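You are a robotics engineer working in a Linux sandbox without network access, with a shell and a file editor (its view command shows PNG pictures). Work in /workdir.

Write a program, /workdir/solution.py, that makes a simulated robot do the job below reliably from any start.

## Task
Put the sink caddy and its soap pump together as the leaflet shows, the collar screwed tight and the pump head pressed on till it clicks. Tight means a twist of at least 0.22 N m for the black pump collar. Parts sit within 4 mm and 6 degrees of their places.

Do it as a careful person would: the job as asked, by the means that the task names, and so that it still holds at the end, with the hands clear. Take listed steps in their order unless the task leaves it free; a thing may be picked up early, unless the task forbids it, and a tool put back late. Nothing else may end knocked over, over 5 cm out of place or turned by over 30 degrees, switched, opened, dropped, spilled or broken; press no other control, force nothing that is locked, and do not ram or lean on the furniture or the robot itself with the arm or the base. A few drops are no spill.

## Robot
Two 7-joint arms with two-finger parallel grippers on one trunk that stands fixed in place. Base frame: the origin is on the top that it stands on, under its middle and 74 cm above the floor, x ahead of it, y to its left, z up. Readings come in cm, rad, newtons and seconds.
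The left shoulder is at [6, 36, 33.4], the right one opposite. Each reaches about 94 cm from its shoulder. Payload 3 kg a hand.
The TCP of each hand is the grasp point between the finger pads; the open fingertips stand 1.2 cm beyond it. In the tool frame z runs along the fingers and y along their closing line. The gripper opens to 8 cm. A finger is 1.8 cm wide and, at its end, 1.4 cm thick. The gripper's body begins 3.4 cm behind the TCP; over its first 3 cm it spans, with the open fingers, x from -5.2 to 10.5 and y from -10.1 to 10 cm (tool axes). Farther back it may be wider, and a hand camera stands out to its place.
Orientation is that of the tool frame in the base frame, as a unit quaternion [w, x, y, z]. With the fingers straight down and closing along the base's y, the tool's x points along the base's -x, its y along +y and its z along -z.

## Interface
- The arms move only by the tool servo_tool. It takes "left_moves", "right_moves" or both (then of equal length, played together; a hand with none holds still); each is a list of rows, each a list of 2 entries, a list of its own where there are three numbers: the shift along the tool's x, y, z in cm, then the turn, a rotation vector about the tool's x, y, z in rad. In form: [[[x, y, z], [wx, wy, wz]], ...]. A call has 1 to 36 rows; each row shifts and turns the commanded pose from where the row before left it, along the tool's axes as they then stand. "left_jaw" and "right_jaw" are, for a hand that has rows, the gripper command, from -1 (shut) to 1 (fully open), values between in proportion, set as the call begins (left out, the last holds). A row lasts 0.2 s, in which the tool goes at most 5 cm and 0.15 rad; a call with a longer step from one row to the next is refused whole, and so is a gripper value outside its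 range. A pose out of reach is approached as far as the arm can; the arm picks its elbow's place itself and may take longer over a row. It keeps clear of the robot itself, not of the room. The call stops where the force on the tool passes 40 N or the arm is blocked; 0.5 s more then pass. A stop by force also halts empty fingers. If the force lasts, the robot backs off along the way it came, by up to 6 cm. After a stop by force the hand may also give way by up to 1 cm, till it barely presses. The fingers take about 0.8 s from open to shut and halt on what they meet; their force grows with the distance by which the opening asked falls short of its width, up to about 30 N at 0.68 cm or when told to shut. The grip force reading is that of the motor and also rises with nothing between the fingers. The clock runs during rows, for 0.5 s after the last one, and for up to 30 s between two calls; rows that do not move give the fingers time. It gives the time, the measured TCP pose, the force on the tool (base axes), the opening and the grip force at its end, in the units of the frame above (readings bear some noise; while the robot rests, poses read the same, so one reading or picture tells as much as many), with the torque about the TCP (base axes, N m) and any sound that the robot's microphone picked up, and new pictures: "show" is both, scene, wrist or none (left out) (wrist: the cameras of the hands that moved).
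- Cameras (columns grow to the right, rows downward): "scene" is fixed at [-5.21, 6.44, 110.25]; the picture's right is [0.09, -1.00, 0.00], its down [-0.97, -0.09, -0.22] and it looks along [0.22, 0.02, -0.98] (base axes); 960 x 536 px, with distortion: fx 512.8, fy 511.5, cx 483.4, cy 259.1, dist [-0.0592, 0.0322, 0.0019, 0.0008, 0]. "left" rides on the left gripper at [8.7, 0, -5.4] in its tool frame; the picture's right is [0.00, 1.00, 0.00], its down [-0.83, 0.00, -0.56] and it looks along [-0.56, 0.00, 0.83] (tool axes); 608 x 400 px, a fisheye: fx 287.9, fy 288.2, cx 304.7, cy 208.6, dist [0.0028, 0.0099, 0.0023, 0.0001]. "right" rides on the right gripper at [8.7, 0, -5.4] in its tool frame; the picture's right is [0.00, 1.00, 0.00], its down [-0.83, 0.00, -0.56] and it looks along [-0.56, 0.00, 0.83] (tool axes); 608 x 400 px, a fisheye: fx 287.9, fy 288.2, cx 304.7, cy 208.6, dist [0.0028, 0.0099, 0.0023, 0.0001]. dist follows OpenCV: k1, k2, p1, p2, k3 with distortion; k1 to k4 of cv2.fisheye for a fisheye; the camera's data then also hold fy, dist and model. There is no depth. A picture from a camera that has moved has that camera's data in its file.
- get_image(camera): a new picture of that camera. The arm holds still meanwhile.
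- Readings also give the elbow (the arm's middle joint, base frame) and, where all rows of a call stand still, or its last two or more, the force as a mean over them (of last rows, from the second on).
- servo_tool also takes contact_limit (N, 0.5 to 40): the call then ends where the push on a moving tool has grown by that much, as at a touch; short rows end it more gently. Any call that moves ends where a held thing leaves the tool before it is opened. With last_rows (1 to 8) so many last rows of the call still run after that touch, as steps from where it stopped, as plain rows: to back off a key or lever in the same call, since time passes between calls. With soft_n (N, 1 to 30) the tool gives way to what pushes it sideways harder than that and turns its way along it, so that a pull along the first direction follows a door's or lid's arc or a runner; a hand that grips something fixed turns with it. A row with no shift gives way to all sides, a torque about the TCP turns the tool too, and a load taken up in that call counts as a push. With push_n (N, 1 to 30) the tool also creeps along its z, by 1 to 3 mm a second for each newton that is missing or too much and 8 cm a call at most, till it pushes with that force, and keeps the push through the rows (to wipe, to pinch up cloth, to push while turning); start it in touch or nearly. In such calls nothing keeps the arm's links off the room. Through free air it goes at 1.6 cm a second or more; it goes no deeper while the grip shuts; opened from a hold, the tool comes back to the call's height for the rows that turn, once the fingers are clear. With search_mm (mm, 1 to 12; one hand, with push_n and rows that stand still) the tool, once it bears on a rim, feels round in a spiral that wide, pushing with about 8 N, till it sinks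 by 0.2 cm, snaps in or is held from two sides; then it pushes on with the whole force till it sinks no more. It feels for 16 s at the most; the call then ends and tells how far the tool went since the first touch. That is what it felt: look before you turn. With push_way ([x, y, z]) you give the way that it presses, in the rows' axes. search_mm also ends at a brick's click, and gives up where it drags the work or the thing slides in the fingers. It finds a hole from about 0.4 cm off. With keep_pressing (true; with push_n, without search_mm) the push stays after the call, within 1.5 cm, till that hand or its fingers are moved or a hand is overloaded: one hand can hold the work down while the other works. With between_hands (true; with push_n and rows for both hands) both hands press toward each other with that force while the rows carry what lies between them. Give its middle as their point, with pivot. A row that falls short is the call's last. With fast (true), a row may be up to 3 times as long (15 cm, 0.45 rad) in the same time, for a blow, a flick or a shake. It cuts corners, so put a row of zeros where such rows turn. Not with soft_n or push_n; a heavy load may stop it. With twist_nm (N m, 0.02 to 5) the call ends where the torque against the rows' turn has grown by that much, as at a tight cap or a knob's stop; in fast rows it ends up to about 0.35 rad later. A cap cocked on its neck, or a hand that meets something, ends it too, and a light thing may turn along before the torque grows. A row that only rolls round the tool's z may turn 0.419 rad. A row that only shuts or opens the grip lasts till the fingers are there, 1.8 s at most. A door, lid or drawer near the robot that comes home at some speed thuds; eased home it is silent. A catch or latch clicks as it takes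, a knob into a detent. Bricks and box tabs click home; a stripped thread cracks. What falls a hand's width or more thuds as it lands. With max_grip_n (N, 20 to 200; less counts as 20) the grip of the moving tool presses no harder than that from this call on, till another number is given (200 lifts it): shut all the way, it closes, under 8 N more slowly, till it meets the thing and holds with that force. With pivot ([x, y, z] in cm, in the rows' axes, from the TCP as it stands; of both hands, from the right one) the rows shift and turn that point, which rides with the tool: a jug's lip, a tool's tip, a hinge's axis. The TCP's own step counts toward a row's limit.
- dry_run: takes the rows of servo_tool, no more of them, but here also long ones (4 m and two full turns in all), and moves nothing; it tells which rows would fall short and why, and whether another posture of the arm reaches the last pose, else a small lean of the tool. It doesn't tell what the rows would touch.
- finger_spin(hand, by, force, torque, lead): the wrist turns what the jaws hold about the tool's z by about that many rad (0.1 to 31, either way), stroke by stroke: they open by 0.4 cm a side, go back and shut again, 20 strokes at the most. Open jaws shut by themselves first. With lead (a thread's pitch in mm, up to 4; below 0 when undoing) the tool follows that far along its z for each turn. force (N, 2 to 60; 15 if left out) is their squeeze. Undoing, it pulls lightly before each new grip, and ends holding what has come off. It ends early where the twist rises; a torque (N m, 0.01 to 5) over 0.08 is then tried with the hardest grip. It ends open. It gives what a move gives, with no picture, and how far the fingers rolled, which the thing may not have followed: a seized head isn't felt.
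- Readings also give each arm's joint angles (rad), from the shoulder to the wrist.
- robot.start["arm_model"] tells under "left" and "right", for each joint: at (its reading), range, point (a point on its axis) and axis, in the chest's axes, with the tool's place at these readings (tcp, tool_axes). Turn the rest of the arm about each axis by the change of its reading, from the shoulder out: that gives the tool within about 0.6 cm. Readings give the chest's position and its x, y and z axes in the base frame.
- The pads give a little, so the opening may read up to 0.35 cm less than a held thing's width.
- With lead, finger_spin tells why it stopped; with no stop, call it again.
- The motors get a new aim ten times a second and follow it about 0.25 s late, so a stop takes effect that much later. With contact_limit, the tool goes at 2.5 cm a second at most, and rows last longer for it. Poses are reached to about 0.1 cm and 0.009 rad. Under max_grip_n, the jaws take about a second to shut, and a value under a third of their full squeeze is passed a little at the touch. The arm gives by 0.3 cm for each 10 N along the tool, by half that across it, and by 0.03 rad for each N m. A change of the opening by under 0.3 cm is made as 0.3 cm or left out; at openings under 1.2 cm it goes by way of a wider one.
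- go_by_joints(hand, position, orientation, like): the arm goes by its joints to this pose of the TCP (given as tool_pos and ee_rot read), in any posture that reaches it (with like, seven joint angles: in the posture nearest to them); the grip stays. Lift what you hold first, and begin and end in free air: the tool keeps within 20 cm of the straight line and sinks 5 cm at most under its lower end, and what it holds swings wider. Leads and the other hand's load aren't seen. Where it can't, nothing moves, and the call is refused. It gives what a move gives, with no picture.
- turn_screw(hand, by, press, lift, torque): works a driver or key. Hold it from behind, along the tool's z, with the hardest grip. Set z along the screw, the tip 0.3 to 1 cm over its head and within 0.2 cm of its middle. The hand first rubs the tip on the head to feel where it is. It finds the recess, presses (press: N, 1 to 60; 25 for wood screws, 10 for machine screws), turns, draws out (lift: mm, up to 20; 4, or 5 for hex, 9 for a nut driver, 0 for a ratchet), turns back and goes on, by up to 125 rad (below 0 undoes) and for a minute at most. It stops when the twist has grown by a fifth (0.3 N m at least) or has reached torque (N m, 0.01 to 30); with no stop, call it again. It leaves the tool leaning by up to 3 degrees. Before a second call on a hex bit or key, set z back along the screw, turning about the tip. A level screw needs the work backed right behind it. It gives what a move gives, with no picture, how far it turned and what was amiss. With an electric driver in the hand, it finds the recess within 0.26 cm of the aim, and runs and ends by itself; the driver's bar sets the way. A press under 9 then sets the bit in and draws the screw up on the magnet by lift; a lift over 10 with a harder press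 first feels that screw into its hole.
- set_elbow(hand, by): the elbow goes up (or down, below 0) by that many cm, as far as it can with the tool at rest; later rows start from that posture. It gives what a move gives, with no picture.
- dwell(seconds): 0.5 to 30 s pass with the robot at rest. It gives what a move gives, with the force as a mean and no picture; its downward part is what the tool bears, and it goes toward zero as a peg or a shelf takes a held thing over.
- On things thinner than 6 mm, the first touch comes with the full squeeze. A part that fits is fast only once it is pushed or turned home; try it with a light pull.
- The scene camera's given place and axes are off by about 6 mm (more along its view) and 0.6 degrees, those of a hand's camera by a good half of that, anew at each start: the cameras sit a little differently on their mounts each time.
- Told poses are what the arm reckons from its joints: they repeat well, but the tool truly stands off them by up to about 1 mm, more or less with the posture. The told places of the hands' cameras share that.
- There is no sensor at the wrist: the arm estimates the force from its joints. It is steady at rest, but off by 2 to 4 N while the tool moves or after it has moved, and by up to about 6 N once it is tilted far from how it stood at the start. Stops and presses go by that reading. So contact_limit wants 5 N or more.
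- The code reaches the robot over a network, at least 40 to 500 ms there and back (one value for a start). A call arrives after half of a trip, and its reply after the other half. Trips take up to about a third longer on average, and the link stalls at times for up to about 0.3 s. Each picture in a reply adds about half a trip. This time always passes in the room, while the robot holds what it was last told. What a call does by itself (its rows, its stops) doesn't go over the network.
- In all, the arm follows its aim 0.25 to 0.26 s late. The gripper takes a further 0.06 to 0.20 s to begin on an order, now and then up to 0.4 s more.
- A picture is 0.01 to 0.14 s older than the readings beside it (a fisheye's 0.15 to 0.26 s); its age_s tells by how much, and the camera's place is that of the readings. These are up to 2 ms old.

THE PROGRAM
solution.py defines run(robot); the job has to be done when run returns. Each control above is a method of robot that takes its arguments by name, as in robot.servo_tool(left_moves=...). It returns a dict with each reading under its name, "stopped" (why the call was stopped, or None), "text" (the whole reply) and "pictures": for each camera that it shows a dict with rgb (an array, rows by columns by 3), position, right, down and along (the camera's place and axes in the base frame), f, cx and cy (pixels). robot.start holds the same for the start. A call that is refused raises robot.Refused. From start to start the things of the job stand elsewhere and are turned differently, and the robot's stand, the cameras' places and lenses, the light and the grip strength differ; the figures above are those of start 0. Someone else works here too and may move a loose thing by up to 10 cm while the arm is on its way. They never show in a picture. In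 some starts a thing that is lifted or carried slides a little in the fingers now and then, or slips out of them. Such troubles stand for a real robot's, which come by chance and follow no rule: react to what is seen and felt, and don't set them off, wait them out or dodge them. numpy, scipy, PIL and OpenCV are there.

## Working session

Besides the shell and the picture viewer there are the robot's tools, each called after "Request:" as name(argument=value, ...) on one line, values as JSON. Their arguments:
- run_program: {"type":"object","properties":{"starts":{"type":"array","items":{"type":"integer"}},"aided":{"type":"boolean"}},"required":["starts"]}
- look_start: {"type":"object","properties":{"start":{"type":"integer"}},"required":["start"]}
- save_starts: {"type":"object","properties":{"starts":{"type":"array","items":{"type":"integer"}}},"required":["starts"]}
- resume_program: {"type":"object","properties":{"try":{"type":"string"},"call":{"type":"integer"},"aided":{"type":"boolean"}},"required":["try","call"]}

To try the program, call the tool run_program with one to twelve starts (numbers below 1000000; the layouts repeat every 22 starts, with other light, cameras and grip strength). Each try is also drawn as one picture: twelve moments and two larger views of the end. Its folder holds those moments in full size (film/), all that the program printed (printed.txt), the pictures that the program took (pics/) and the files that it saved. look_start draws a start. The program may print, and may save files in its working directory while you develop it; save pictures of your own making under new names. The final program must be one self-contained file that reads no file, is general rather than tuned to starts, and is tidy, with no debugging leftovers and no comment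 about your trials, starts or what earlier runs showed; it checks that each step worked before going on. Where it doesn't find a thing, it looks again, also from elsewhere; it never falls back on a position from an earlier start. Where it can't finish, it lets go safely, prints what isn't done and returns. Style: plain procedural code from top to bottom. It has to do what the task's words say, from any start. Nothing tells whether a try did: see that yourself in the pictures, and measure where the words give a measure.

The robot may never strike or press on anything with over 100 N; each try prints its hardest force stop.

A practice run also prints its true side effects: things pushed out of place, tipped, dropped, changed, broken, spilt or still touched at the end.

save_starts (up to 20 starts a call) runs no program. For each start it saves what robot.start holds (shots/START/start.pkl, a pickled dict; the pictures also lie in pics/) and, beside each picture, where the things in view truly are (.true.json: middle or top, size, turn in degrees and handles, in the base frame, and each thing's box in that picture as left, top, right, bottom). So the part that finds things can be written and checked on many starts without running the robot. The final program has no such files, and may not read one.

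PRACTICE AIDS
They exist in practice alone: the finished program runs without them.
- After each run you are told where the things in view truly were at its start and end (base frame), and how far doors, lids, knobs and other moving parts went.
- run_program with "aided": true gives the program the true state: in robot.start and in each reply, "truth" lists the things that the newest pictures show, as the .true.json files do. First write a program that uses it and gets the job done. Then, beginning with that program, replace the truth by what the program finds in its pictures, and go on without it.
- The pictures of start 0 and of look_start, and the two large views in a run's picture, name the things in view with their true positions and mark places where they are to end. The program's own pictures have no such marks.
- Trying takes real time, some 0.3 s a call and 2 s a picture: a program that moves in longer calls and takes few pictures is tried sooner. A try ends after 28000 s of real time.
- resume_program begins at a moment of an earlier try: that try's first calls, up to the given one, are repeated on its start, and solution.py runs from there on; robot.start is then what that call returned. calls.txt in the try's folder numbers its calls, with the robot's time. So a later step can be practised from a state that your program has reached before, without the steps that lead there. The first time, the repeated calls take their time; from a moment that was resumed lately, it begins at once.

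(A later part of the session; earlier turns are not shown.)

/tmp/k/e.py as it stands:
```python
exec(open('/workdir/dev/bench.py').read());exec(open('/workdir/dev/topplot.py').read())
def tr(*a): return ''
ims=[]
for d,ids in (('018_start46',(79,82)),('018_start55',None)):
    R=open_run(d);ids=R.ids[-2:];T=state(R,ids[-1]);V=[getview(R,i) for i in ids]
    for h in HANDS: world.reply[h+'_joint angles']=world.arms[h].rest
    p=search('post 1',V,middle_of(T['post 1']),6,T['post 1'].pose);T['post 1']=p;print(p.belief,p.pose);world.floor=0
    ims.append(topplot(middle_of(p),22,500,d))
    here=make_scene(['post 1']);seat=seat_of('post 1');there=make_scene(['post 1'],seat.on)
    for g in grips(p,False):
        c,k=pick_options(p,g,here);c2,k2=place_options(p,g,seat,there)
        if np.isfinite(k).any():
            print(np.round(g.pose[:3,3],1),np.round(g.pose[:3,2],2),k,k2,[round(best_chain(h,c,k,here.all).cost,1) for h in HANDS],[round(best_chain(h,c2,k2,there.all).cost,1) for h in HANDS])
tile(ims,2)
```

```bash
cd /workdir; cat src/50_arm.py; cat dev/bench.py dev/plans.py dev/lg.sh; cat /tmp/m/e.py /tmp/m/c.py
```

```text
# ---------------------------------------------------------------- the arms' reach and room

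def make_arm(hand, reply):
    """The arm's joints, and a row of balls (link, middle, radius) that covers its links."""
    model = reply['arm_model'][hand]
    chest = shift(reply['chest position'])
    chest[:3, :3] = np.transpose(reply['chest axes'])
    point, axis = moved(chest, model['point']), unit(np.array(model['axis']) @ chest[:3, :3].T)
    tool = shift(model['tcp'])
    tool[:3, :3] = Rotation.from_matrix(np.transpose(model['tool_axes'])).as_matrix()
    tool = chest @ tool
    shoulder, elbow, wrist = point[0], point[3], point[4]
    upper = unit(point[2] - shoulder)
    fore = axis[4] * np.sign(axis[4] @ (wrist - elbow))
    balls = [(0, shoulder - Z * down, radius) for down, radius in ((28, 7.2), (20, 6.8), (12, 6.8))]
    balls += [(0, shoulder - Z * 28 - X * 7, 10.0)]
    balls += [(1, shoulder + axis[1] * side, 6.6) for side in (-6.5, 0, 6.5)]
    balls += [(2, shoulder + upper * out, 6.6) for out in (10, 17, 24)]
    balls += [(3, elbow + axis[3] * side, 6.2) for side in (-5.5, 0, 5.5)]
    balls += [(4, wrist - fore * back, 6.2) for back in (32, 25)]
    balls += [(5, wrist - fore * back + axis[5] * side, radius)
              for back, radius in ((17, 4.6), (9, 4.6), (0, 5.2)) for side in (-6.5, 0, 6.5)]
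    balls += [(6, moved(tool, -Z * back), radius) for back, radius in ((13, 4.6), (17, 4.6), (21, 5.0), (26, 4.8))]
    balls += [(7, moved(tool, [0, side, -back]), 4.0) for side in (-7, -2.5, 2.5, 7) for back in (6.5, 11)]
    balls += [(7, moved(tool, middle), 2.6) for middle in ([8.7, 0, -5.4], [0, 4, -1], [0, -4, -1], [0, 0, -1])]
    link, middle, radius = (np.array(column) for column in zip(*balls))
    low, high = np.transpose(model['range'])
    return Record(at=np.array(model['at']), point=point, axis=axis, tool=tool, low=low, high=high,
                  link=link, middle=middle, radius=radius, rest=np.array([0, -0.6, 0, 2.5, 0, 1.24, -0.3]))


def link_poses(hand, joints):
    """For rows of joint angles, how each of the eight links has moved."""
    arm = world.arms[hand]
    angle = (np.atleast_2d(joints) - arm.at)[..., None, None]
    cross = np.cross(np.eye(3)[None], arm.axis[:, None])
    steps = np.tile(np.eye(4), (len(angle), 8, 1, 1))
    steps[:, 1:, :3, :3] = np.eye(3) + np.sin(angle) * cross + (1 - np.cos(angle)) * (cross @ cross)
    steps[:, 1:, :3, 3] = arm.point - (steps[:, 1:, :3, :3] @ arm.point[..., None])[..., 0]
    for link in range(2, 8):
        steps[:, link] = steps[:, link - 1] @ steps[:, link]
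    return steps


def tool_poses(hand, joints):
    return link_poses(hand, joints)[:, 7] @ world.arms[hand].tool


def ball_places(hand, joints):
    arm = world.arms[hand]
    links = link_poses(hand, joints)[:, arm.link]
    return (links[..., :3, :3] @ arm.middle[..., None])[..., 0] + links[..., :3, 3]


def solve_joints(hand, goals, seeds, rounds=60, ease=0.0):
    """Joint angles for each goal from its seed, and whether they reach it; ease pulls off the joints' limits."""
    arm = world.arms[hand]
    joints = np.array(np.broadcast_to(seeds, (len(goals), 7)), float)
    for done in range(rounds + 1):
        links = link_poses(hand, joints)
        tool = links[:, 7] @ arm.tool
        miss = np.hstack([(goals[:, :3, 3] - tool[:, :3, 3]) / 30, turn_of(goals @ np.swapaxes(tool * (np.arange(4) < 3), 1, 2))])
        if done == rounds:
            return joints, np.linalg.norm(miss, axis=1) < 0.004
        axis = (links[:, :7, :3, :3] @ arm.axis[..., None])[..., 0]
        point = (links[:, :7, :3, :3] @ arm.point[..., None])[..., 0] + links[:, :7, :3, 3]
        rates = np.swapaxes(np.concatenate([np.cross(axis, tool[:, None, :3, 3] - point) / 30, axis], axis=2), 1, 2)
        pull = np.exp((arm.low - joints) / 0.15) - np.exp((joints - arm.high) / 0.15)
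        pull = pull * ease * (done < rounds - 12)
        rest = miss - (rates @ pull[..., None])[..., 0]
        square = rates @ np.swapaxes(rates, 1, 2) + np.eye(6) * 0.002
        step = pull + (np.swapaxes(rates, 1, 2) @ np.linalg.solve(square, rest[..., None]))[..., 0]
        step *= np.minimum(1, 0.4 / (np.abs(step).max(axis=1, keepdims=True) + 1e-9))
        joints = np.clip(joints + step, arm.low + 0.02, arm.high - 0.02)


@cache
def hand_boxes(gap):
    """Middles and half sizes of boxes, in the tool's axes, that cover the hand with a little to spare."""
    boxes = [((-2.6, -10.5, -10), (2.6, 10.5, -3.15)), ((-3.4, -6, -10), (3.4, 6, -5.5)),
             ((-4.7, -9.3, -15), (4.7, 9.3, -9.8)), ((-1.5, -10.5, -13), (1.5, 10.5, -9.8)),
             ((-5.5, -2.2, -8.5), (-2, 2.2, -3.8)), ((6.5, -2.0, -7.8), (10.8, 2.0, -3.3)), ((2, -1, -10.3), (7.5, 1, -5.7))]
    for side in (-1, 1):
        boxes += [((-0.95, side * gap / 2, -0.8), (0.95, side * (gap / 2 + 1.45), 1.2)),
                  ((-1.1, side * (gap / 2 + 0.3), -2.0), (1.1, side * (gap / 2 + 2.2), -0.8)),
                  ((-1.2, side * (gap / 2 + 0.6), -3.4), (1.2, side * (gap / 2 + 2.7), -2.0))]
    boxes = np.array(boxes, float)
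    return boxes.mean(axis=1), np.abs(boxes[:, 1] - boxes[:, 0]) / 2


def box_corners(middles, halves):
    signs = np.array([[x, y, z] for x in (-1, 1) for y in (-1, 1) for z in (-1, 1)])
    return (middles[:, None] + halves[:, None] * signs).reshape(-1, 3)


def obstacles(skip=(), above=-1.0):
    """Points on all the known things, but those in skip."""
    clouds = [moved(pose_of(t), t.shape.cloud) for t in world.things.values() if t.name not in skip]
    points = np.concatenate(clouds + [[[0, 0, 500]]])
    return cKDTree(points[points[:, 2] > above])


def wall_room(points):
    """The distance to the walls, the wall shelf, what stands on the next table and, till it is found, where the leaflet may be."""
    x, y, z = np.moveaxis(points - world.origin, -1, 0)
    leaflet = np.max([0.8 * (16 - x) + 0.6 * z, np.abs(y) - 34, z - 26.5], axis=0) + 100 * ('leaflet' in world.things)
    return np.min([40 - x, 59.5 - y, np.maximum(13 - x, 76 - z), np.maximum(y + 61, z - 30), leaflet], axis=0)


def foot_room(tools):
    """The room between the hand and the zones that the robot keeps free round its arms' feet."""
    points = np.array([[7.7, 0, -6.7], [-2.6, 0, -5.4], [0, 7.9, -6], [0, -7.9, -6], [0, 4, -6], [0, -4, -6]])
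    points = points @ np.swapaxes(tools[:, :3, :3], 1, 2) + tools[:, None, :3, 3]
    points[..., 2] -= np.clip(points[..., 2], 7, 11.5)
    return np.min([np.linalg.norm(points - world.arms[hand].point[0] * [1, 1, 0], axis=2) for hand in HANDS], axis=(0, 2)) - 13.6


def box_room(points, gap):
    """The least distance of points, given in the tool's axes, from the hand."""
    x, y, z = points.T.astype(np.float32)
    near = np.flatnonzero((np.abs(x - 2.6) < 12.2) & (np.abs(y) < 14.5) & (np.abs(z + 6.9) < 12.1))
    if len(near) == 0:
        return 4.0
    middles, halves = np.float32(hand_boxes(gap))
    out = [np.abs(values[near] - middles[:, k, None]) - halves[:, k, None] for k, values in enumerate((x, y, z))]
    inside = np.maximum(np.maximum(out[0], out[1]), out[2]).min()
    return float(inside if inside < 0 else np.sqrt(sum(np.maximum(side, 0) ** 2 for side in out).min()))


def hand_room(tools, gap, tree, load=None):
    """The free room, up to 4 cm, round the hand and the points it carries, for each tool pose."""
    tools = np.asarray(tools)
    corners = box_corners(*hand_boxes(gap))
    hull = np.vstack([[[0, -5, -8], [0, 5, -8], [5, 0, -6], [0, 0, -2]], corners, np.zeros((0, 3)) if load is None else load])
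    hull = hull @ np.swapaxes(tools[:, :3, :3], 1, 2) + tools[:, None, :3, 3]
    room = np.minimum(hull[..., 2] - world.floor, wall_room(hull) - 1).min(axis=1).clip(None, foot_room(tools).clip(None, 4))
    close = (tree.query(hull[:, :4], distance_upper_bound=14)[0] < [14, 14, 11, 11.5]).any(axis=1)
    points = tree.data[((tree.data > hull.min(axis=(0, 1)) - 4) & (tree.data < hull.max(axis=(0, 1)) + 4)).all(axis=1)]
    for i in np.flatnonzero(close & (room > -1)):
        room[i] = min(room[i], box_room((points - tools[i, :3, 3]) @ tools[i, :3, :3], gap))
    if load is not None:
        room = np.minimum(room, tree.query(hull[:, -len(load):], distance_upper_bound=4.2)[0].min(axis=1) - 0.2)
    return room


def arms_apart(hand, balls, others):
    """The room between the arm's balls and the other arm in any of its postures."""
    arm, other = world.arms[hand], world.arms[OTHER[hand]]
    theirs = ball_places(OTHER[hand], others)
    apart = cdist(balls[:, arm.link > 1].reshape(-1, 3), theirs.reshape(-1, 3)) - np.tile(other.radius, len(theirs))
    return (apart.min(axis=1).reshape(len(balls), -1) - arm.radius[arm.link > 1]).min(axis=1) - 1.5


def arm_room(hand, joints, tree, others=None):
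    """The free room round the arm's links, for each row of joint angles; others are the other arm's angles."""
    arm = world.arms[hand]
    balls = ball_places(hand, joints)
    links, swinging = (arm.link > 1) & (arm.link < 7), arm.link > 1
    room = np.minimum(wall_room(balls) - 1.5, balls[..., 2] - 0.5 - world.floor)
    room = np.minimum(room, np.minimum(tree.query(balls, distance_upper_bound=14)[0], 14) - 0.5)
    room = (room - arm.radius)[:, links].min(axis=1)
    mast = np.hypot(balls[..., 0] + 1, balls[..., 1]) - np.where(balls[..., 2] < 25, 7.5, 4.5) - arm.radius
    apart = arms_apart(hand, balls, joints_now(OTHER[hand]) if others is None else others)
    outer, inner = arm.link >= 5, arm.link <= 1
    folded = np.linalg.norm(balls[:, outer, None] - balls[:, None, inner], axis=3) - arm.radius[inner]
    folded -= (arm.radius + np.where(arm.link == 6, 2.0, 1.0))[outer, None]
    return np.min([room, mast[:, swinging].min(axis=1), apart, folded.min(axis=(1, 2))], axis=0)


def posture_cost(hand, joints):
    """Low for postures that are far from the joints' limits and free to move every way."""
    arm = world.arms[hand]
    margin = np.minimum(joints - arm.low, arm.high - joints)
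    links = link_poses(hand, joints)
    axis = (links[:, :7, :3, :3] @ arm.axis[..., None])[..., 0]
    point = (links[:, :7, :3, :3] @ arm.point[..., None])[..., 0] + links[:, :7, :3, 3]
    rates = np.concatenate([np.cross(axis, (links[:, 7] @ arm.tool)[:, None, :3, 3] - point) / 30, axis], axis=2)
    freedom = np.linalg.svd(rates, compute_uv=False)[:, -1]
    return (3 * np.exp(-margin / 0.12).sum(axis=1) + 3 * np.exp(-freedom / 0.08)
            + 0.15 * (joints[:, [2, 4]] ** 2).sum(axis=1))


def postures(hand, chains, tree, others=None):
    """For each chain of nearby tool poses, the best joint angles along it and their cost (inf: out of reach)."""
    arm, now = world.arms[hand], joints_now(hand)
    chains = np.asarray(chains)
    seeds = np.array([now, [0, 0, 0, 2.3, 0, 0.8, 0]] + [np.array(seed) * [side, 1, side, 1, side, 1, 1] for side in (-1, 1) for seed in (
        [-0.2, 0.35, 0, 2.85, 2.55, -0.05, 0], [-0.4, 0.3, 0, 2.8, 1.5, 0, 0], [-0.8, 0.3, 1, 2.3, 0, 0.7, 0],
        [-0.9, 0.8, 1.2, 2.0, -1.2, 0.9, 0])])
    goals = np.repeat(chains, len(seeds), axis=0)
    joints = np.tile(seeds, (len(chains), 1))
    fresh = np.arange(len(joints)) % len(seeds) > 0
    bearing = np.arctan2(*(goals[:, 0, 1::-1, 3] - arm.point[0, 1::-1]).T) * arm.axis[0, 2]
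    joints[fresh, 0] += bearing[fresh]
    roll = turn_of(inverse(tool_poses(hand, joints)) @ goals[:, 0])[:, 2] * np.sign(arm.axis[6] @ arm.tool[:3, 2])
    centre = (arm.low[6] + arm.high[6]) / 2
    joints[fresh, 6] = (centre + (joints[:, 6] + roll - centre + np.pi) % (2 * np.pi) - np.pi)[fresh]
    cost, route = np.zeros(len(joints)), []
    for k in range(chains.shape[1]):
        good = np.isfinite(cost)
        joints = joints.copy()
        if good.any():
            joints[good], reached = solve_joints(hand, goals[good, k], joints[good], 14 if k else 50, 0 if k else 0.25)
            room = arm_room(hand, joints[good], tree, others)
            here = posture_cost(hand, joints[good]) + 1.5 * np.exp(-room / 2)
            if k:
                here += 3 * np.maximum(np.abs(joints - route[-1])[good].max(axis=1) - 0.5, 0)
            cost[good] = np.where(reached & (room > 0), np.maximum(cost[good], here), np.inf)
        route.append(joints)
    cost += 0.04 * np.abs(route[0] - now).sum(axis=1)
    best = cost.reshape(len(chains), -1).argmin(axis=1) + np.arange(len(chains)) * len(seeds)
    return np.stack(route, axis=1)[best], cost[best]


# replay helpers for runs made with dev/harness.py
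import re
tr=lambda *a:""
dev_fit=lambda *a,**k:None
exec(open('/workdir/dev/sv.py').read())
def open_run(d):
    d='/workdir/runs/'+d;ck=sorted(glob.glob(d+'/ck_*.pkl'))
    c=pickle.load(open(ck[0],'rb'));vars(world).update(c['w']);world.reply=dict(c['reply']);world.things={}
    R=Record(d=d,log=open(d+'/log.txt',errors='ignore').read().split('\n'),ids=sorted(int(f[-8:-4]) for f in glob.glob(d+'/w*.pkl')),cache={})
    return R
def events(R,pat):
    out=[]
    for l in R.log:
        m=re.match(r'\[(\d+) t\d+ r\d+\] (.*)',l)
        if m and re.match(pat,m[2]): out.append((int(m[1]),m[2]))
    return out
def raw(R,i): return pickle.load(open('%s/w%04d.pkl'%(R.d,i),'rb'))
def getview(R,i):
    if i not in R.cache:
        w=world.whites;world.whites={k:[] for k in w};R.cache[i]=revive(raw(R,i)['view']);world.whites=w
        if len(R.cache)>25: R.cache.pop(next(iter(R.cache)))
    R.cache[i].nudge=np.eye(4);return R.cache[i]
def state(R,i):
    c=raw(R,i);world.things={};world.mounts=c['mounts'];R.truth=c['truth']
    for n,dd in c['things'].items():
        world.things[n]=make_thing(n,dd['pose']);vars(world.things[n]).update(dd)
    world.reply=dict(world.reply)
    for h in HANDS:
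        T=c['view'].tools[h];world.reply[h+'_tool_pos']=T[:3,3];world.reply[h+'_ee_rot']=np.roll(Rotation.from_matrix(T[:3,:3]).as_quat(),1);world.reply[h+'_finger_gap']=8
    return world.things
def true_mid(R,n): return np.array(R.truth[n]['centre'])
def crop(things,view,c,r=4.5,px=400):
    uv=project(view,c);h=int(np.clip(r/np.linalg.norm(camera_pose(view)[:3,3]-c)*290,20,199))
    x,y=np.clip(uv-h,0,[608-2*h,400-2*h]).astype(int);im=view.image[y:y+2*h,x:x+2*h].astype(np.float32);sc=px/(2*h)
    im=cv2.resize((np.clip(im/np.percentile(im,99.5),0,1)**0.8*255).astype(np.uint8),(px,px),interpolation=cv2.INTER_CUBIC)
    for t in things:
        s=outline(t,view,with_neighbours(things))
        if len(s[0]):
            for u,v in (project(view,moved(parent_pose(t,view)@t.pose,s[0]))-[x,y]+0.5)*sc-0.5: cv2.circle(im,(int(u*4),int(v*4)),4,(255,0,255) if t is things[0] else (0,255,255),-1,cv2.LINE_AA,2)
    return np.ascontiguousarray(im[::-1,::-1,::-1])
def tile(ims,cols,f='/tmp/a.png'):
    H,W=ims[0].shape[:2];out=np.zeros((H*((len(ims)+cols-1)//cols),W*cols,3),np.uint8)
    for k,i in enumerate(ims): out[k//cols*H:k//cols*H+H,k%cols*W:k%cols*W+W]=i
    cv2.imwrite(f,out)
# plan every step for the true layouts of shots/N (or 015 data):  plans.py N...
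exec(open('/workdir/dev/sv.py').read())
NAMES={'square soap bottle':'bottle','white pump barrel':'barrel','steel valve ball':'ball','pump spring':'spring','pump plunger':'plunger','square rail post':'post','steel cloth rail':'rail','slatted drip grid':'grid','scouring stone':'stone','orange brush cup':'cup','wooden palm brush':'brush','black pump collar':'collar','steel pump head':'head','caddy leaflet':'leaflet','blue pump board':'pump board','blue caddy board':'caddy board','green caddy base':'base'}
def layout(k):
    truth={}
    for s in (k,k+22):
        for f in glob.glob(f'/workdir/shots/{s}/pics/*.true.json'):
            j=json.load(open(f));L=[v for v in j.values() if isinstance(v,list)][0] if isinstance(j,dict) else j;post=0
            for t in L:
                n=NAMES.get(t['name'])
                if n=='post': post+=1;n='post %d'%post
                if n: truth.setdefault(n,t)
    for f in glob.glob('/workdir/runs/015_start*/truth.pkl'):
        if int(f.split('start')[1][:2])%22==k: truth.update(pickle.load(open(f,'rb')))
    for d in sorted(glob.glob('/workdir/runs/0*_start*')):
        ck=sorted(glob.glob(d+'/ck_*.pkl'))
        if ck and int(d.split('/')[-1][:3])>=17 and int(d.split('start')[1].split('_')[0])%22==k and int(ck[0][-8:-4])<70: truth.update(pickle.load(open(ck[0],'rb'))['truth'])
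    wake(Record(start=load_start(k)));T=world.things=tthings(truth);world.floor=world.lowest=0;world.reply=dict(world.reply)
    if not all(n in T for n in LEVELS): return None
    world.origin=T['base'].pose[:3,3]*[1,1,0]
    for h in HANDS: world.reply[h+'_joint angles']=world.arms[h].rest
    for n,t in T.items():
        if n not in FURNITURE+('barrel','post 1','post 2','rail'): t.pose=settle(t,t.pose)
    for n in PUMP+CADDY:
        if n not in T: T[n]=make_thing(n,shift(100,0,0));T[n].missing=True
    return T
if __name__=='__main__':
    only=[a for a in sys.argv[1:] if not a.isdigit()]
    for k in map(int,filter(str.isdigit,sys.argv[1:])):
        T=layout(k);out=[]
        if T is None: print(k,'no plates');continue
        for n in PUMP+CADDY:
            if not hasattr(T[n],'missing') and (not only or n in only):
                t0=time.time();p=plan_move(T[n],seat_of(n),setting_hands(n));dt=time.time()-t0
                if p is None or p.cost>6 or dt>8 or only: out.append('%s@%s %s %.0fs'%(n,np.round(middle_of(T[n])[:2]),p and (p.hand,round(float(p.cost),1),round(p.grip.open-p.grip.width,1)),dt))
            elif not only: out.append('?'+n)
            T[n].pose=place_of(n)
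        print(k,'; '.join(out),flush=True)
#!/bin/bash
# lg.sh DIR [pattern] : compact log
grep -a -E "${2:-.}" /workdir/runs/$1/log.txt | sed -E 's/array|np.float64//g; s/ +/ /g; s/\[ /[/g; s/ \]/]/g; s/ r[0-9]+\]/]/; s/, /,/g' | cut -c1-${3:-230}
exec(open('/workdir/dev/bench.py').read())
exec(open('/workdir/dev/topplot.py').read())
def restore(d,tag):
    for f in sorted(glob.glob('/workdir/runs/%s/ck_*.pkl'%d)):
        c=pickle.load(open(f,'rb'))
        if c['tag']==tag or tag is None:
            vars(world).update(c['w']);world.reply=c['reply'];world.things={}
            for n,dd in c['things'].items():
                world.things[n]=make_thing(n,dd['pose']);vars(world.things[n]).update(dd)
            world.truth=c['truth'];return world.things
if __name__=='__main__':
  ims=[]
  for d,n in (('019_start51','ball'),('019_start61','ball'),('019_start56','head'),('019_start64','stone'),('019_start59','ball'),('019_start66','ball')):
    T=restore(d,n);print(d,middle_of(T[n]).round(1),T[n].belief,{k:round(t.belief,2) for k,t in T.items() if t.belief<0.45},'leaflet' in T and middle_of(T['leaflet']).round(1))
    ims.append(topplot(middle_of(T[n]),17,420,d+n))
  tile(ims,3)
__name__='x'
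exec(open('/workdir/dev/plans.py').read())
class Done(Exception): pass
def pick(thing,plan): raise Done('%s cost %.1f w %.1f open %.1f grip %s %s'%(plan.hand,plan.cost,plan.grip.width,plan.grip.open,plan.grip.pose[:3,3].round(1),plan.grip.pose[:3,2].round(1)))
def note(*a):
    if a[0]=='aside': print('    ',*a)
for k in map(int,sys.argv[1:]):
    T=layout(k)
    if T is None: continue
    for n in PUMP+CADDY:
        if not hasattr(T[n],'missing'):
            t0=time.time();p=plan_move(T[n],seat_of(n),setting_hands(n));dt=time.time()-t0
            if p is None or p.cost>7 or dt>10:
                r=p and (p.hand,round(float(p.cost),1),round(p.grip.open-p.grip.width,1))
                if p is None:
                    try: set_aside(T[n])
                    except (Done,Trouble) as e: r='ASIDE %s'%e
                print(k,n,np.round(middle_of(T[n])[:2]),r,'%.0fs %.0fs'%(dt,time.time()-t0),flush=True)
        T[n].pose=place_of(n)
```

```bash
cd /workdir; for s in 67 69; do echo == $s; dev/lg.sh 019_start$s 'head|aside|TROUBLE' 200 | grep -v -E '\] +(try|search|perch)' | head -34; done
```

```text
== 67
[42 t110] TROUBLE bottle the bottle is not where it was
[239 t597] === MARK head
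[239 t597] plan head None
[239 t597] aside head [18.05 11.51 0.1] [0. 0. 1.]
[246 t628] confirm head [18.15 33.24 1.19] s0.60 lean[0.39 0.02] 0.6 0.5 TRUE head=[18.4,33.3,1.2] y79.0 t0
[248 t631] confirm head [18.16 33.24 1.23] s0.59 lean[0.2 -0.15] 0.59 0.5 TRUE head=[18.4,33.3,1.2] y79.0 t0
[250 t636] gripped head 0.62 0.7 [0.8 0. -0.7]
[252 t638] in hand head 0.59 ((0.08),([-0.01,-0. ,-0.01]),0) ((0.51),([1.09,-0.08,0.85]),31) ((0.01),([-0.57,0.02,-0.51]),-8)
[252 t638] TROUBLE head the head cannot be set in as it is held
[273 t736] plan head ('right',(3.2),([-0.13,0. ,1.78]),([0.26,0. ,-0.97]),([-0.03,0.96,1.22,2.34,-0.98,0.82,-1.24]))
[281 t751] confirm head [15.69 10.8 1.35] s0.68 lean[0.7 -0.09] 0.68 0.51 TRUE head=[15.6,10.8,1.2] y90.0 t0
[283 t754] confirm head [15.62 10.79 1.34] s0.69 lean[0.41 0.05] 0.69 0.51 TRUE head=[15.6,10.8,1.2] y90.0 t0
[285 t759] gripped head 2.5 2.6 [-2. -0.7 0.]
[287 t762] in hand head 0.81 ((0.81),([-0.01,0. ,-0.05]),0) ((0.28),([-0.01,0.01,-0.39]),6)
[290 t770] in hand head 0.68 ((0.68),([-0.01,-0. ,-0.05]),0) ((0.4),([-0.63,0.01,0.06]),-8)
[295 t780] in hand head 0.67 ((0.59),([-0.04,-0. ,-0.03]),0) ((0.46),([-0.12,-0.01,-0.]),1)
[295 t780] both head [30.81 20.55 18.89] s0.69 lean[-0.04 0.05] bottle [32.61 20.62 6.51] s0.38 lean[-0.25 0.18] barrel [32.63 20.6 7.61] s0.00 lean[-0.06 -0.02] plunger [32.61 20.57 14.46] s0.52 lean
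[295 t780] miss head [-0.03 0.02 -0.6]
[297 t785] slid head None short 0.14 [-0.9 -0.2 3.4] [0.02 0.03 0.14]
[304 t797] after head [30.56 20.63 16.65] s0.65 lean[-1.4 0.23] 0.65 [0.65 0.26 0.65] [-0.22 0. 0.02] 0.02 TRUE head=[30.6,20.6,16.5] y-90.0 t2
== 69
[232 t529] === MARK head
[232 t529] plan head ('left',(12.0),([0.11,0.05,1.78]),([-0.22,-0.11,-0.97]),([0.95,0.17,-1.12,2.83,2.7 ,-0.21,1.85]))
[237 t557] confirm head [25.39 51.84 2.] s0.83 lean[0.1 0.61] 0.81 0.54 TRUE head=[25.4,51.9,2.0] y155.0 t0
[239 t560] confirm head [25.41 51.83 2.05] s0.84 lean[0.11 0.48] 0.8 0.54 TRUE head=[25.4,51.9,2.0] y155.0 t0
[241 t563] gripped head 2.49 2.6 [0.6 -0.7 1.7]
[243 t565] in hand head 0.82 ((0.82),([0.04,0.09,-0.05]),0) ((0.68),([-0.12,0.09,0.06]),0)
[247 t575] in hand head 0.73 ((0.73),([0.08,0.09,-0.08]),1) ((0.6),([0.11,0.08,-0.1]),2)
[247 t575] TROUBLE head the head cannot be set in as it is held
[249 t578] aside head [13. 15.19 0.1] [0. 0. 1.]
[250 t578] in hand head 0.72 ((0.72),([0.08,0.09,-0.08]),1) ((0.61),([0.09,0.08,-0.09]),2)
[258 t602] in hand head 0.69 ((0.69),([0.01,0.09,-0.03]),1) ((0.52),([0. ,-0.02,0.01]),0)
[258 t602] TROUBLE head the head cannot be set in as it is held
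[274 t697] plan head ('right',(4.7),([0. ,-0. ,1.8]),([-0.,0.,-1.]),([0.26,0.85,1.14,2.22,-1.12,0.87,-0.44]))
[280 t710] confirm head [11.78 16.92 1.2] s0.56 lean[-0.13 -0.25] 0.56 0.52 TRUE head=[11.9,16.8,1.2] y-121.0 t0
[282 t713] confirm head [11.76 16.93 1.23] s0.60 lean[0.07 -0.51] 0.6 0.52 TRUE head=[11.9,16.8,1.2] y-121.0 t0
[284 t716] gripped head 2.49 2.6 [0.4 1.5 0.8]
[286 t718] in hand head 0.89 ((0.89),([0.05,0.06,-0.03]),0) ((0.38),([0.18,0.03,0.14]),9)
[290 t725] in hand head 0.8 ((0.8),([0.05,0.05,-0.04]),0) ((0.39),([0.09,0.05,-0.31]),-9)
[295 t733] in hand head 0.72 ((0.63),([0.03,0.06,-0.01]),0) ((0.32),([-0. ,0.05,-0.21]),-9)
[295 t733] both head [25.97 25.77 18.79] s0.72 lean[-0.37 0.14] bottle [27.54 25.69 6.41] s0.56 lean[-0.43 0.47] barrel [27.56 25.64 7.51] s0.00 lean[-0.18 -0.03] plunger [27.55 25.63 14.36] s0.52 lea
[295 t733] miss head [-0.27 -0.15 -0.61]
[298 t736] in hand head 0.78 ((0.74),([0.07,0.06,-0.04]),0) ((0.38),([0.09,0.05,-0.29]),-9)
[298 t736] both head [25.68 25.66 18.2] s0.79 lean[-0.35 0.1] bottle [27.52 25.71 6.41] s0.55 lean[-0.44 0.46] barrel [27.55 25.66 7.51] s0.00 lean[-0.18 -0.03] plunger [27.53 25.65 14.36] s0.51 lean[
[298 t736] miss head [0.01 -0.02 -0.03]
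[300 t740] slid head stopped in row 6 (right hand): the force on the tool changed by as much as was asked; the commanded pose now lies on the row's line,as far along as the tool got short 0.33 [-2.6 1
[311 t778] after head [25.57 25.62 16.48] s0.82 lean[-1.37 -0.61] 0.82 [0.82 0.3 0.82] [-0.1 0. -0.05] 0.04 TRUE head=[25.6,25.6,16.5] y-89.0 t1
[458 t1067] TROUBLE grid the right arm was stopped (stopped in row 8 (right hand): the arm was blocked (arm near the robot's body); the commanded pose is now the measured one)
```

```bash
cd /workdir; dev/lg.sh 019_start59 'grid|TROUBLE' 200 | grep -v -E '\] +(try|search|perch)' | head -24;  dev/lg.sh 019_start66 'barrel|TROUBLE' 200 | grep -v -E '\] +(try|perch)' | head -12; cat src/10_geometry.py | sed -n 1,75p | grep -E "^def |^[A-Z]|^world"; grep -E "^def " src/20_shapes.py src/30_camera.py src/35_fit.py
```

```text
[101 t234] TROUBLE ball the left hand did not arrive (stopped in row 7 (left hand): the force on the tool changed by as much as was asked; the commanded pose now lies on the row's line,as far along as
[139 t300] TROUBLE spring the left hand did not arrive (stopped in row 6 (left hand): the held thing left the tool; the commanded pose is now the measured one)
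[160 t355] TROUBLE spring the spring is not where it was
[428 t1000] === MARK grid
[428 t1000] plan grid ('right',(6.3),([-0. ,-0. ,2.05]),([0.,0.,-1.]),([2.15,0.34,-1.23,2.66,-2.48,-0.37,1.27]))
[431 t1010] confirm grid [21.15 -12.18 1.15] s0.69 lean[-6.72 -0.23] 0.68 0.63 TRUE grid=[21.2,-12.2,1.2] y-54.0 t6
[433 t1013] confirm grid [21.14 -12.15 1.14] s0.67 lean[-6.42 -0.32] 0.66 0.63 TRUE grid=[21.2,-12.2,1.2] y-54.0 t6
[435 t1018] gripped grid 5.5 5.6 [1.4 -1.9 0.4]
[437 t1020] in hand grid 0.67 ((0.57),([-0.06,0.05,-0.05]),0) ((0.59),([-0.99,-0.01,-0.24]),32)
[437 t1020] TROUBLE grid the grid cannot be set in as it is held
[466 t1133] plan grid ('right',(3.9),([-0. ,-1.8,1.7]),([0.,0.,-1.]),([0.06,0.8 ,1.19,2.35,-1.14,0.82,-1.07]))
[473 t1151] confirm grid [16.16 10.82 0.74] s0.67 lean[-0.86 -0.05] 0.61 0.59 TRUE grid=[16.1,10.9,0.7] y0.0 t0
[475 t1155] confirm grid [16.18 10.77 0.75] s0.65 lean[-0.86 -0.04] 0.58 0.59 TRUE grid=[16.1,10.9,0.7] y0.0 t0
[477 t1160] gripped grid 5.54 5.6 [1.9 -0.4 -0.2]
[479 t1162] in hand grid 0.79 ((0.79),([-0.24,0.05,0.01]),-1) ((0.41),([-0.5,0. ,-0.4]),9)
[482 t1169] in hand grid 0.63 ((0.63),([-0.27,0.06,0.07]),-1) ((0.56),([0.97,-0.01,0.3]),33)
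[487 t1179] in hand grid 0.6 ((0.56),([-0.27,0.07,0.06]),-1) ((0.47),([-0.29,0.06,0.08]),-1) ((0.25),([0.57,-0. ,0.56]),33)
[487 t1179] both grid [30.63 11.45 6.16] s0.64 lean[-31.68 0.45] base [33.8 10.86 1.14] s0.64 lean[0.06 0.05] TRUE grid=[30.7,11.4,6.1] y-91.0 t33 base=[34.0,10.8,1.2] y-90.0 t0
[487 t1179] miss grid [0.01 0.2 -0.68]
[489 t1186] slid grid None short 0.03 [1.2 1.3 -0.7] [-0. 0.01 0.03]
[494 t1191] after grid [31.1 11.63 2.94] s0.60 lean[0.67 -0.42] 0.57 [0.28 0.45 0.5 0.57 0.5 0.15] [-1.06 0.03 0.48] 0.02 TRUE grid=[31.3,11.6,3.1] y-91.0 t0
[497 t1204] pushed grid None [0.7 -1. -0.4] [1.99 0. -0.01] 2.0
[501 t1208] after grid [32.34 11.59 2.44] s0.68 lean[-0.67 0.03] 0.68 [0.68 0.67 0.31 0.4 0.36 0.65] [0.11 -0.01 -0.02] 0.01 TRUE grid=[32.3,11.6,2.5] y-90.0 t0
[537 t1279] TROUBLE brush the right hand did not arrive (stopped in row 5 (right hand): the held thing left the tool; the commanded pose is now the measured one)
[39 t59] search barrel 0.7 [46.85 26.78 6.64] 0.19 TRUE barrel=[46.7,26.8,6.7] y-89.0 t0
[66 t124] === MARK barrel
[66 t124] plan barrel ('left',(1.7),([-0. ,0. ,12.05]),([0.,0.,-1.]),([0.22,-0.16,-0. ,2.64,0. ,0.66,0.49]))
[69 t129] confirm barrel [46.73 26.75 6.67] s0.76 lean[-0.03 0.24] 0.76 0.7 TRUE barrel=[46.7,26.8,6.7] y-89.0 t0
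[71 t131] confirm barrel [46.72 26.75 6.74] s0.77 lean[0.05 0.23] 0.73 0.7 TRUE barrel=[46.7,26.8,6.7] y-89.0 t0
[73 t135] gripped barrel 2.81 2.18 [-2. -0.7 3.]
[74 t136] TROUBLE barrel the barrel was not gripped
[86 t163] search barrel 0.65 [46.76 26.73 6.69] 0.24 TRUE barrel=[46.7,26.8,6.7] y-75.0 t0
[90 t175] search barrel 0.68 [46.75 26.7 6.66] 0.2 TRUE barrel=[46.7,26.8,6.7] y-75.0 t0
[90 t175] plan barrel ('left',(1.8),([-0. ,0. ,12.05]),([0.,0.,-1.]),([0.22,-0.16,0. ,2.65,-0. ,0.65,1.29]))
[93 t179] confirm barrel [46.74 26.76 6.69] s0.65 lean[-0.19 -0.02] 0.63 0.68 TRUE barrel=[46.7,26.8,6.7] y-75.0 t0
[95 t181] confirm barrel [46.73 26.72 6.76] s0.67 lean[-0.25 0.18] 0.64 0.68 TRUE barrel=[46.7,26.8,6.7] y-75.0 t0
HANDS = ('left', 'right')
OTHER = {'left': 'right', 'right': 'left'}
X, Y, Z = np.eye(3)
DEG = np.pi / 180
world = Record()
def unit(v):
def shift(*xyz):
def turn(vector):
def turn_about(point, vector):
def turn_of(pose):
def angle_between(a, b):
def turn_between(a, b):
def inverse(pose):
def moved(pose, points):
def blend(a, b, part):
def fingers_down(yaw=0.0, pitch=0.0):
src/20_shapes.py:def pieces(length, step):
src/20_shapes.py:def skin(rings, colour, step, closed=True):
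src/20_shapes.py:def lathe(profile, colour, step, at=np.eye(4)):
src/20_shapes.py:def prism(levels, colour, step, at=np.eye(4)):
src/20_shapes.py:def block(x, y, low, high, colour, step, at=np.eye(4)):
src/20_shapes.py:def pebble(x, y, high, radius, colour, step):
src/20_shapes.py:def lid(x, y, z, holes, colour, step):
src/20_shapes.py:def joined(*parts):
src/30_camera.py:def told_camera(picture):
src/30_camera.py:def make_view(picture, hand=None):
src/30_camera.py:def camera_pose(view):
src/30_camera.py:def pixels(view, local):
src/30_camera.py:def project(view, points):
src/30_camera.py:def in_picture(view, spots, border=3):
src/30_camera.py:def ramp(values, zero, one):
src/30_camera.py:def blur(image, width):
src/30_camera.py:def glints(light, radius):
src/30_camera.py:def colour_map(view, colour):
src/30_camera.py:def stroke_map(view):
src/30_camera.py:def sample(image, spots):
src/35_fit.py:def parent_pose(thing, view):
src/35_fit.py:def behind_triangles(points, eye, triangles):
src/35_fit.py:def behind_robot(points, eye, view):
src/35_fit.py:def in_sight(points, view, things):
src/35_fit.py:def with_neighbours(things):
src/35_fit.py:def outline(thing, view, things):
src/35_fit.py:def edge_strength(view, spots, normals):
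src/35_fit.py:def find_edges(thing, view, samples, reach):
src/35_fit.py:def loosen(owners, key, pivot, spread):
src/35_fit.py:def loosen_thing(thing, spread):
src/35_fit.py:def edge_rates(thing, view, found, loose):
src/35_fit.py:def adjust(things, views, loose, reaches=(6, 4, 2.5, 1.5), focus=None):
src/35_fit.py:def edge_support(thing, views, things=()):
```

```bash
cd /workdir; for d in runs/019_*; do d=${d#runs/}; echo == $d; dev/lg.sh $d '(search|confirm) ball' 110 | sed -E 's/lean\[[^]]*\]//; s/ y-?[0-9.]+ t[0-9]+//' | head -9; done; sed -n 60,119p src/30_camera.py
```

```text
== 019_start51
[37 t55] search ball 0.39 [24.9 41.8 1.21] 60.79 TRUE ball=[50.2,23.0,1.5]
== 019_start53
[38 t61] search ball 0.57 [40.38 30.58 1.48] 0.06 TRUE ball=[40.4,30.6,1.5]
[104 t213] confirm ball [40.44 30.72 1.48] s0.45  0.53 0.57 TRUE ball=[40.4,30.6,1.5]
[106 t216] confirm ball [40.48 30.72 1.5] s0.57  0.49 0.57 TRUE ball=[40.4,30.6,1.5]
== 019_start56
[37 t72] search ball 0.33 [43.35 26.53 1.48] 0.07 TRUE ball=[43.0,26.7,1.5]
[88 t202] confirm ball [43.23 26.51 1.48] s0.43  0.51 0.33 TRUE ball=[43.0,26.7,1.5]
[90 t206] confirm ball [43.01 26.63 1.48] s0.45  0.45 0.33 TRUE ball=[43.0,26.7,1.5]
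== 019_start58
[38 t55] search ball 0.42 [49.4 36.04 1.48] 0.05 TRUE ball=[49.3,36.2,1.5]
[91 t163] confirm ball [49.43 36.2 1.48] s0.33  0.57 0.42 TRUE ball=[49.3,36.2,1.5]
[93 t166] confirm ball [49.34 36.2 1.47] s0.41  0.54 0.42 TRUE ball=[49.3,36.2,1.5]
== 019_start59
[39 t72] search ball 0.74 [51.5 31.52 0.65] 29.34 TRUE ball=[51.5,31.5,0.7]
[98 t228] confirm ball [51.22 31.78 0.65] s0.23  0.29 0.74 TRUE ball=[51.5,31.5,0.7] y-76.0 t
[100 t231] confirm ball [51.22 31.78 0.65] s0.18  0.2 0.74 TRUE ball=[51.5,31.5,0.7] y-76.0 t
[107 t244] confirm ball [51.56 31.47 0.66] s0.48  0.58 0.74 TRUE ball=[51.5,31.5,0.7] y-76.0
[109 t247] confirm ball [51.57 31.47 0.66] s0.48  0.58 0.74 TRUE ball=[51.5,31.5,0.7] y-76.0
== 019_start61
[40 t65] search ball 0.9 [31.51 26.51 0.68] 0.08 TRUE ball=[31.5,26.4,0.7]
== 019_start64
[39 t59] search ball 0.64 [36.83 38.94 1.48] 0.04 TRUE ball=[36.7,39.0,1.5]
[94 t176] confirm ball [36.87 39.14 1.48] s0.54  0.68 0.64 TRUE ball=[36.7,39.0,1.5]
[96 t179] confirm ball [36.84 39.18 1.47] s0.53  0.55 0.64 TRUE ball=[36.7,39.0,1.5]
== 019_start66
[39 t59] search ball 0.56 [49.25 31.93 1.48] 0.07 TRUE ball=[49.2,31.7,1.5]
[117 t221] confirm ball [49.36 32.13 1.48] s0.32  0.17 0.56 TRUE ball=[49.2,31.7,1.5]
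[119 t224] confirm ball [49.41 32.05 1.48] s0.33  0.19 0.56 TRUE ball=[49.2,31.7,1.5]
[179 t370] search ball 0.72 [17.89 -6.04 0.67] 0.02 TRUE ball=[17.8,-6.0,0.7]
[183 t381] search ball 0.7 [17.95 -5.96 0.68] 0.11 TRUE ball=[17.8,-6.0,0.7]
[188 t391] confirm ball [17.81 -6.08 0.69] s0.76  0.72 0.7 TRUE ball=[17.8,-6.0,0.7] y-113.0 t
[190 t394] confirm ball [17.81 -6.09 0.69] s0.66  0.37 0.7 TRUE ball=[17.8,-6.0,0.7] y-113.0 
== 019_start67
[39 t74] search ball 0.74 [38.78 28.41 1.48] 0.17 TRUE ball=[38.7,28.4,1.5]
[120 t273] confirm ball [38.67 28.19 1.49] s0.58  0.45 0.74 TRUE ball=[38.7,28.4,1.5]
[122 t277] confirm ball [38.64 28.16 1.5] s0.49  0.37 0.74 TRUE ball=[38.7,28.4,1.5]
== 019_start69
[39 t64] search ball 0.66 [34.62 32.67 0.68] 0.09 TRUE ball=[34.7,32.5,0.7]
[98 t200] confirm ball [34.71 32.49 0.68] s0.55  0.17 0.66 TRUE ball=[34.7,32.5,0.7]
[100 t203] confirm ball [34.68 32.49 0.68] s0.42  0.21 0.66 TRUE ball=[34.7,32.5,0.7]
def in_picture(view, spots, border=3):
    height, width = view.image.shape[:2]
    u, v = spots[..., 0], spots[..., 1]
    inside = (u > border) & (u < width - 1 - border) & (v > border) & (v < height - 1 - border)
    if view.fisheye:
        inside &= (u - view.centre[0]) ** 2 + (v - view.centre[1]) ** 2 < (view.focal[0] * 1.04) ** 2
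    return inside


def ramp(values, zero, one):
    return np.clip((values - zero) / (one - zero), 0, 1)


def blur(image, width):
    return cv2.GaussianBlur(image.astype(np.float32), (0, 0), width)


def glints(light, radius):
    """From 0 to 1, how near each pixel is to a spot that is brighter than all of a ring round it."""
    smooth = blur(light, radius / 8)
    ring = cv2.circle(np.zeros((2 * radius + 1,) * 2, np.uint8), (radius, radius), radius, 1)
    return cv2.dilate(ramp(smooth - cv2.dilate(smooth, ring), 0.03, 0.2), np.ones((2 * radius - 1,) * 2, np.uint8))


def colour_map(view, colour):
    """How well each pixel agrees with one of the things' colours, from 0 to 1."""
    white = np.median(world.whites[view.hand], axis=0) * view.white[1]
    red, green, blue = np.moveaxis(np.log(blur(view.image, 0.7) / white.astype(np.float32) + 0.03), -1, 0)
    warm, leafy, light = red - blue, green - (red + blue) / 2, (red + green + blue) / 3
    tint, hue = warm + 0.15 * np.minimum(light, 0), leafy / np.maximum(warm, 0.1)
    grey = ramp(warm, -0.42, -0.2) * ramp(tint, 0.4, 0.2) * ramp(np.abs(leafy - 0.2 * np.maximum(warm, 0)), 0.12, 0.06)
    return {'blue': lambda: ramp(warm, -0.2, -0.36),
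            'green': lambda: ramp(leafy - 0.2 * warm, 0.04, 0.09) * ramp(np.abs(warm), 0.4, 0.25),
            'red': lambda: ramp(leafy, -0.08, -0.2) * ramp(hue, -0.15, -0.3),
            'orange': lambda: ramp(tint, 0.15, 0.4) * ramp(hue, 0.11, 0.04) * ramp(hue, -0.35, -0.2),
            'wood': lambda: ramp(tint, 0.15, 0.33) * ramp(hue, 0, 0.06),
            'gold': lambda: ramp(tint, 0.12, 0.35) * ramp(hue, 0.08, 0.18),
            'black': lambda: ramp(light, -0.7, -1.4) * ramp(np.abs(warm - 0.08), 0.45, 0.28),
            'stone': lambda: grey * ramp(blur(np.abs(light - blur(light, 2)), 2), 0.02, 0.07),
            'glint': lambda: np.maximum(glints(light, 4), glints(light, 8)) * blur(grey, 1.5),
            'pale': lambda: grey * ramp(light, -2.2, -1.2),
            'steel': lambda: grey}[colour]()


def stroke_map(view):
    """The picture's sharp edges as arrows that point along twice the angle of their normals."""
    uu, uv, vv = np.moveaxis(view.slopes, -1, 0)
    strength = np.sqrt(uu + vv) / view.grain
    ridge = np.maximum(strength - blur(strength, 2) - 0.4, 0)
    return np.stack([uu - vv, 2 * uv], axis=2) * (ridge / (ridge + 1) / (uu + vv + 1e-12))[..., None]


def sample(image, spots):
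    """The picture's values at places between its pixels."""
    flat = spots.reshape(-1, 2).astype(np.float32)
    padded = np.pad(flat, ((0, 512 - len(flat) % 512), (0, 0))).reshape(-1, 512, 2)
    values = cv2.remap(image, padded, None, cv2.INTER_LINEAR, borderMode=cv2.BORDER_REPLICATE)
    return values.reshape(-1, *image.shape[2:])[:len(flat)].reshape(*spots.shape[:-1], *image.shape[2:])
```

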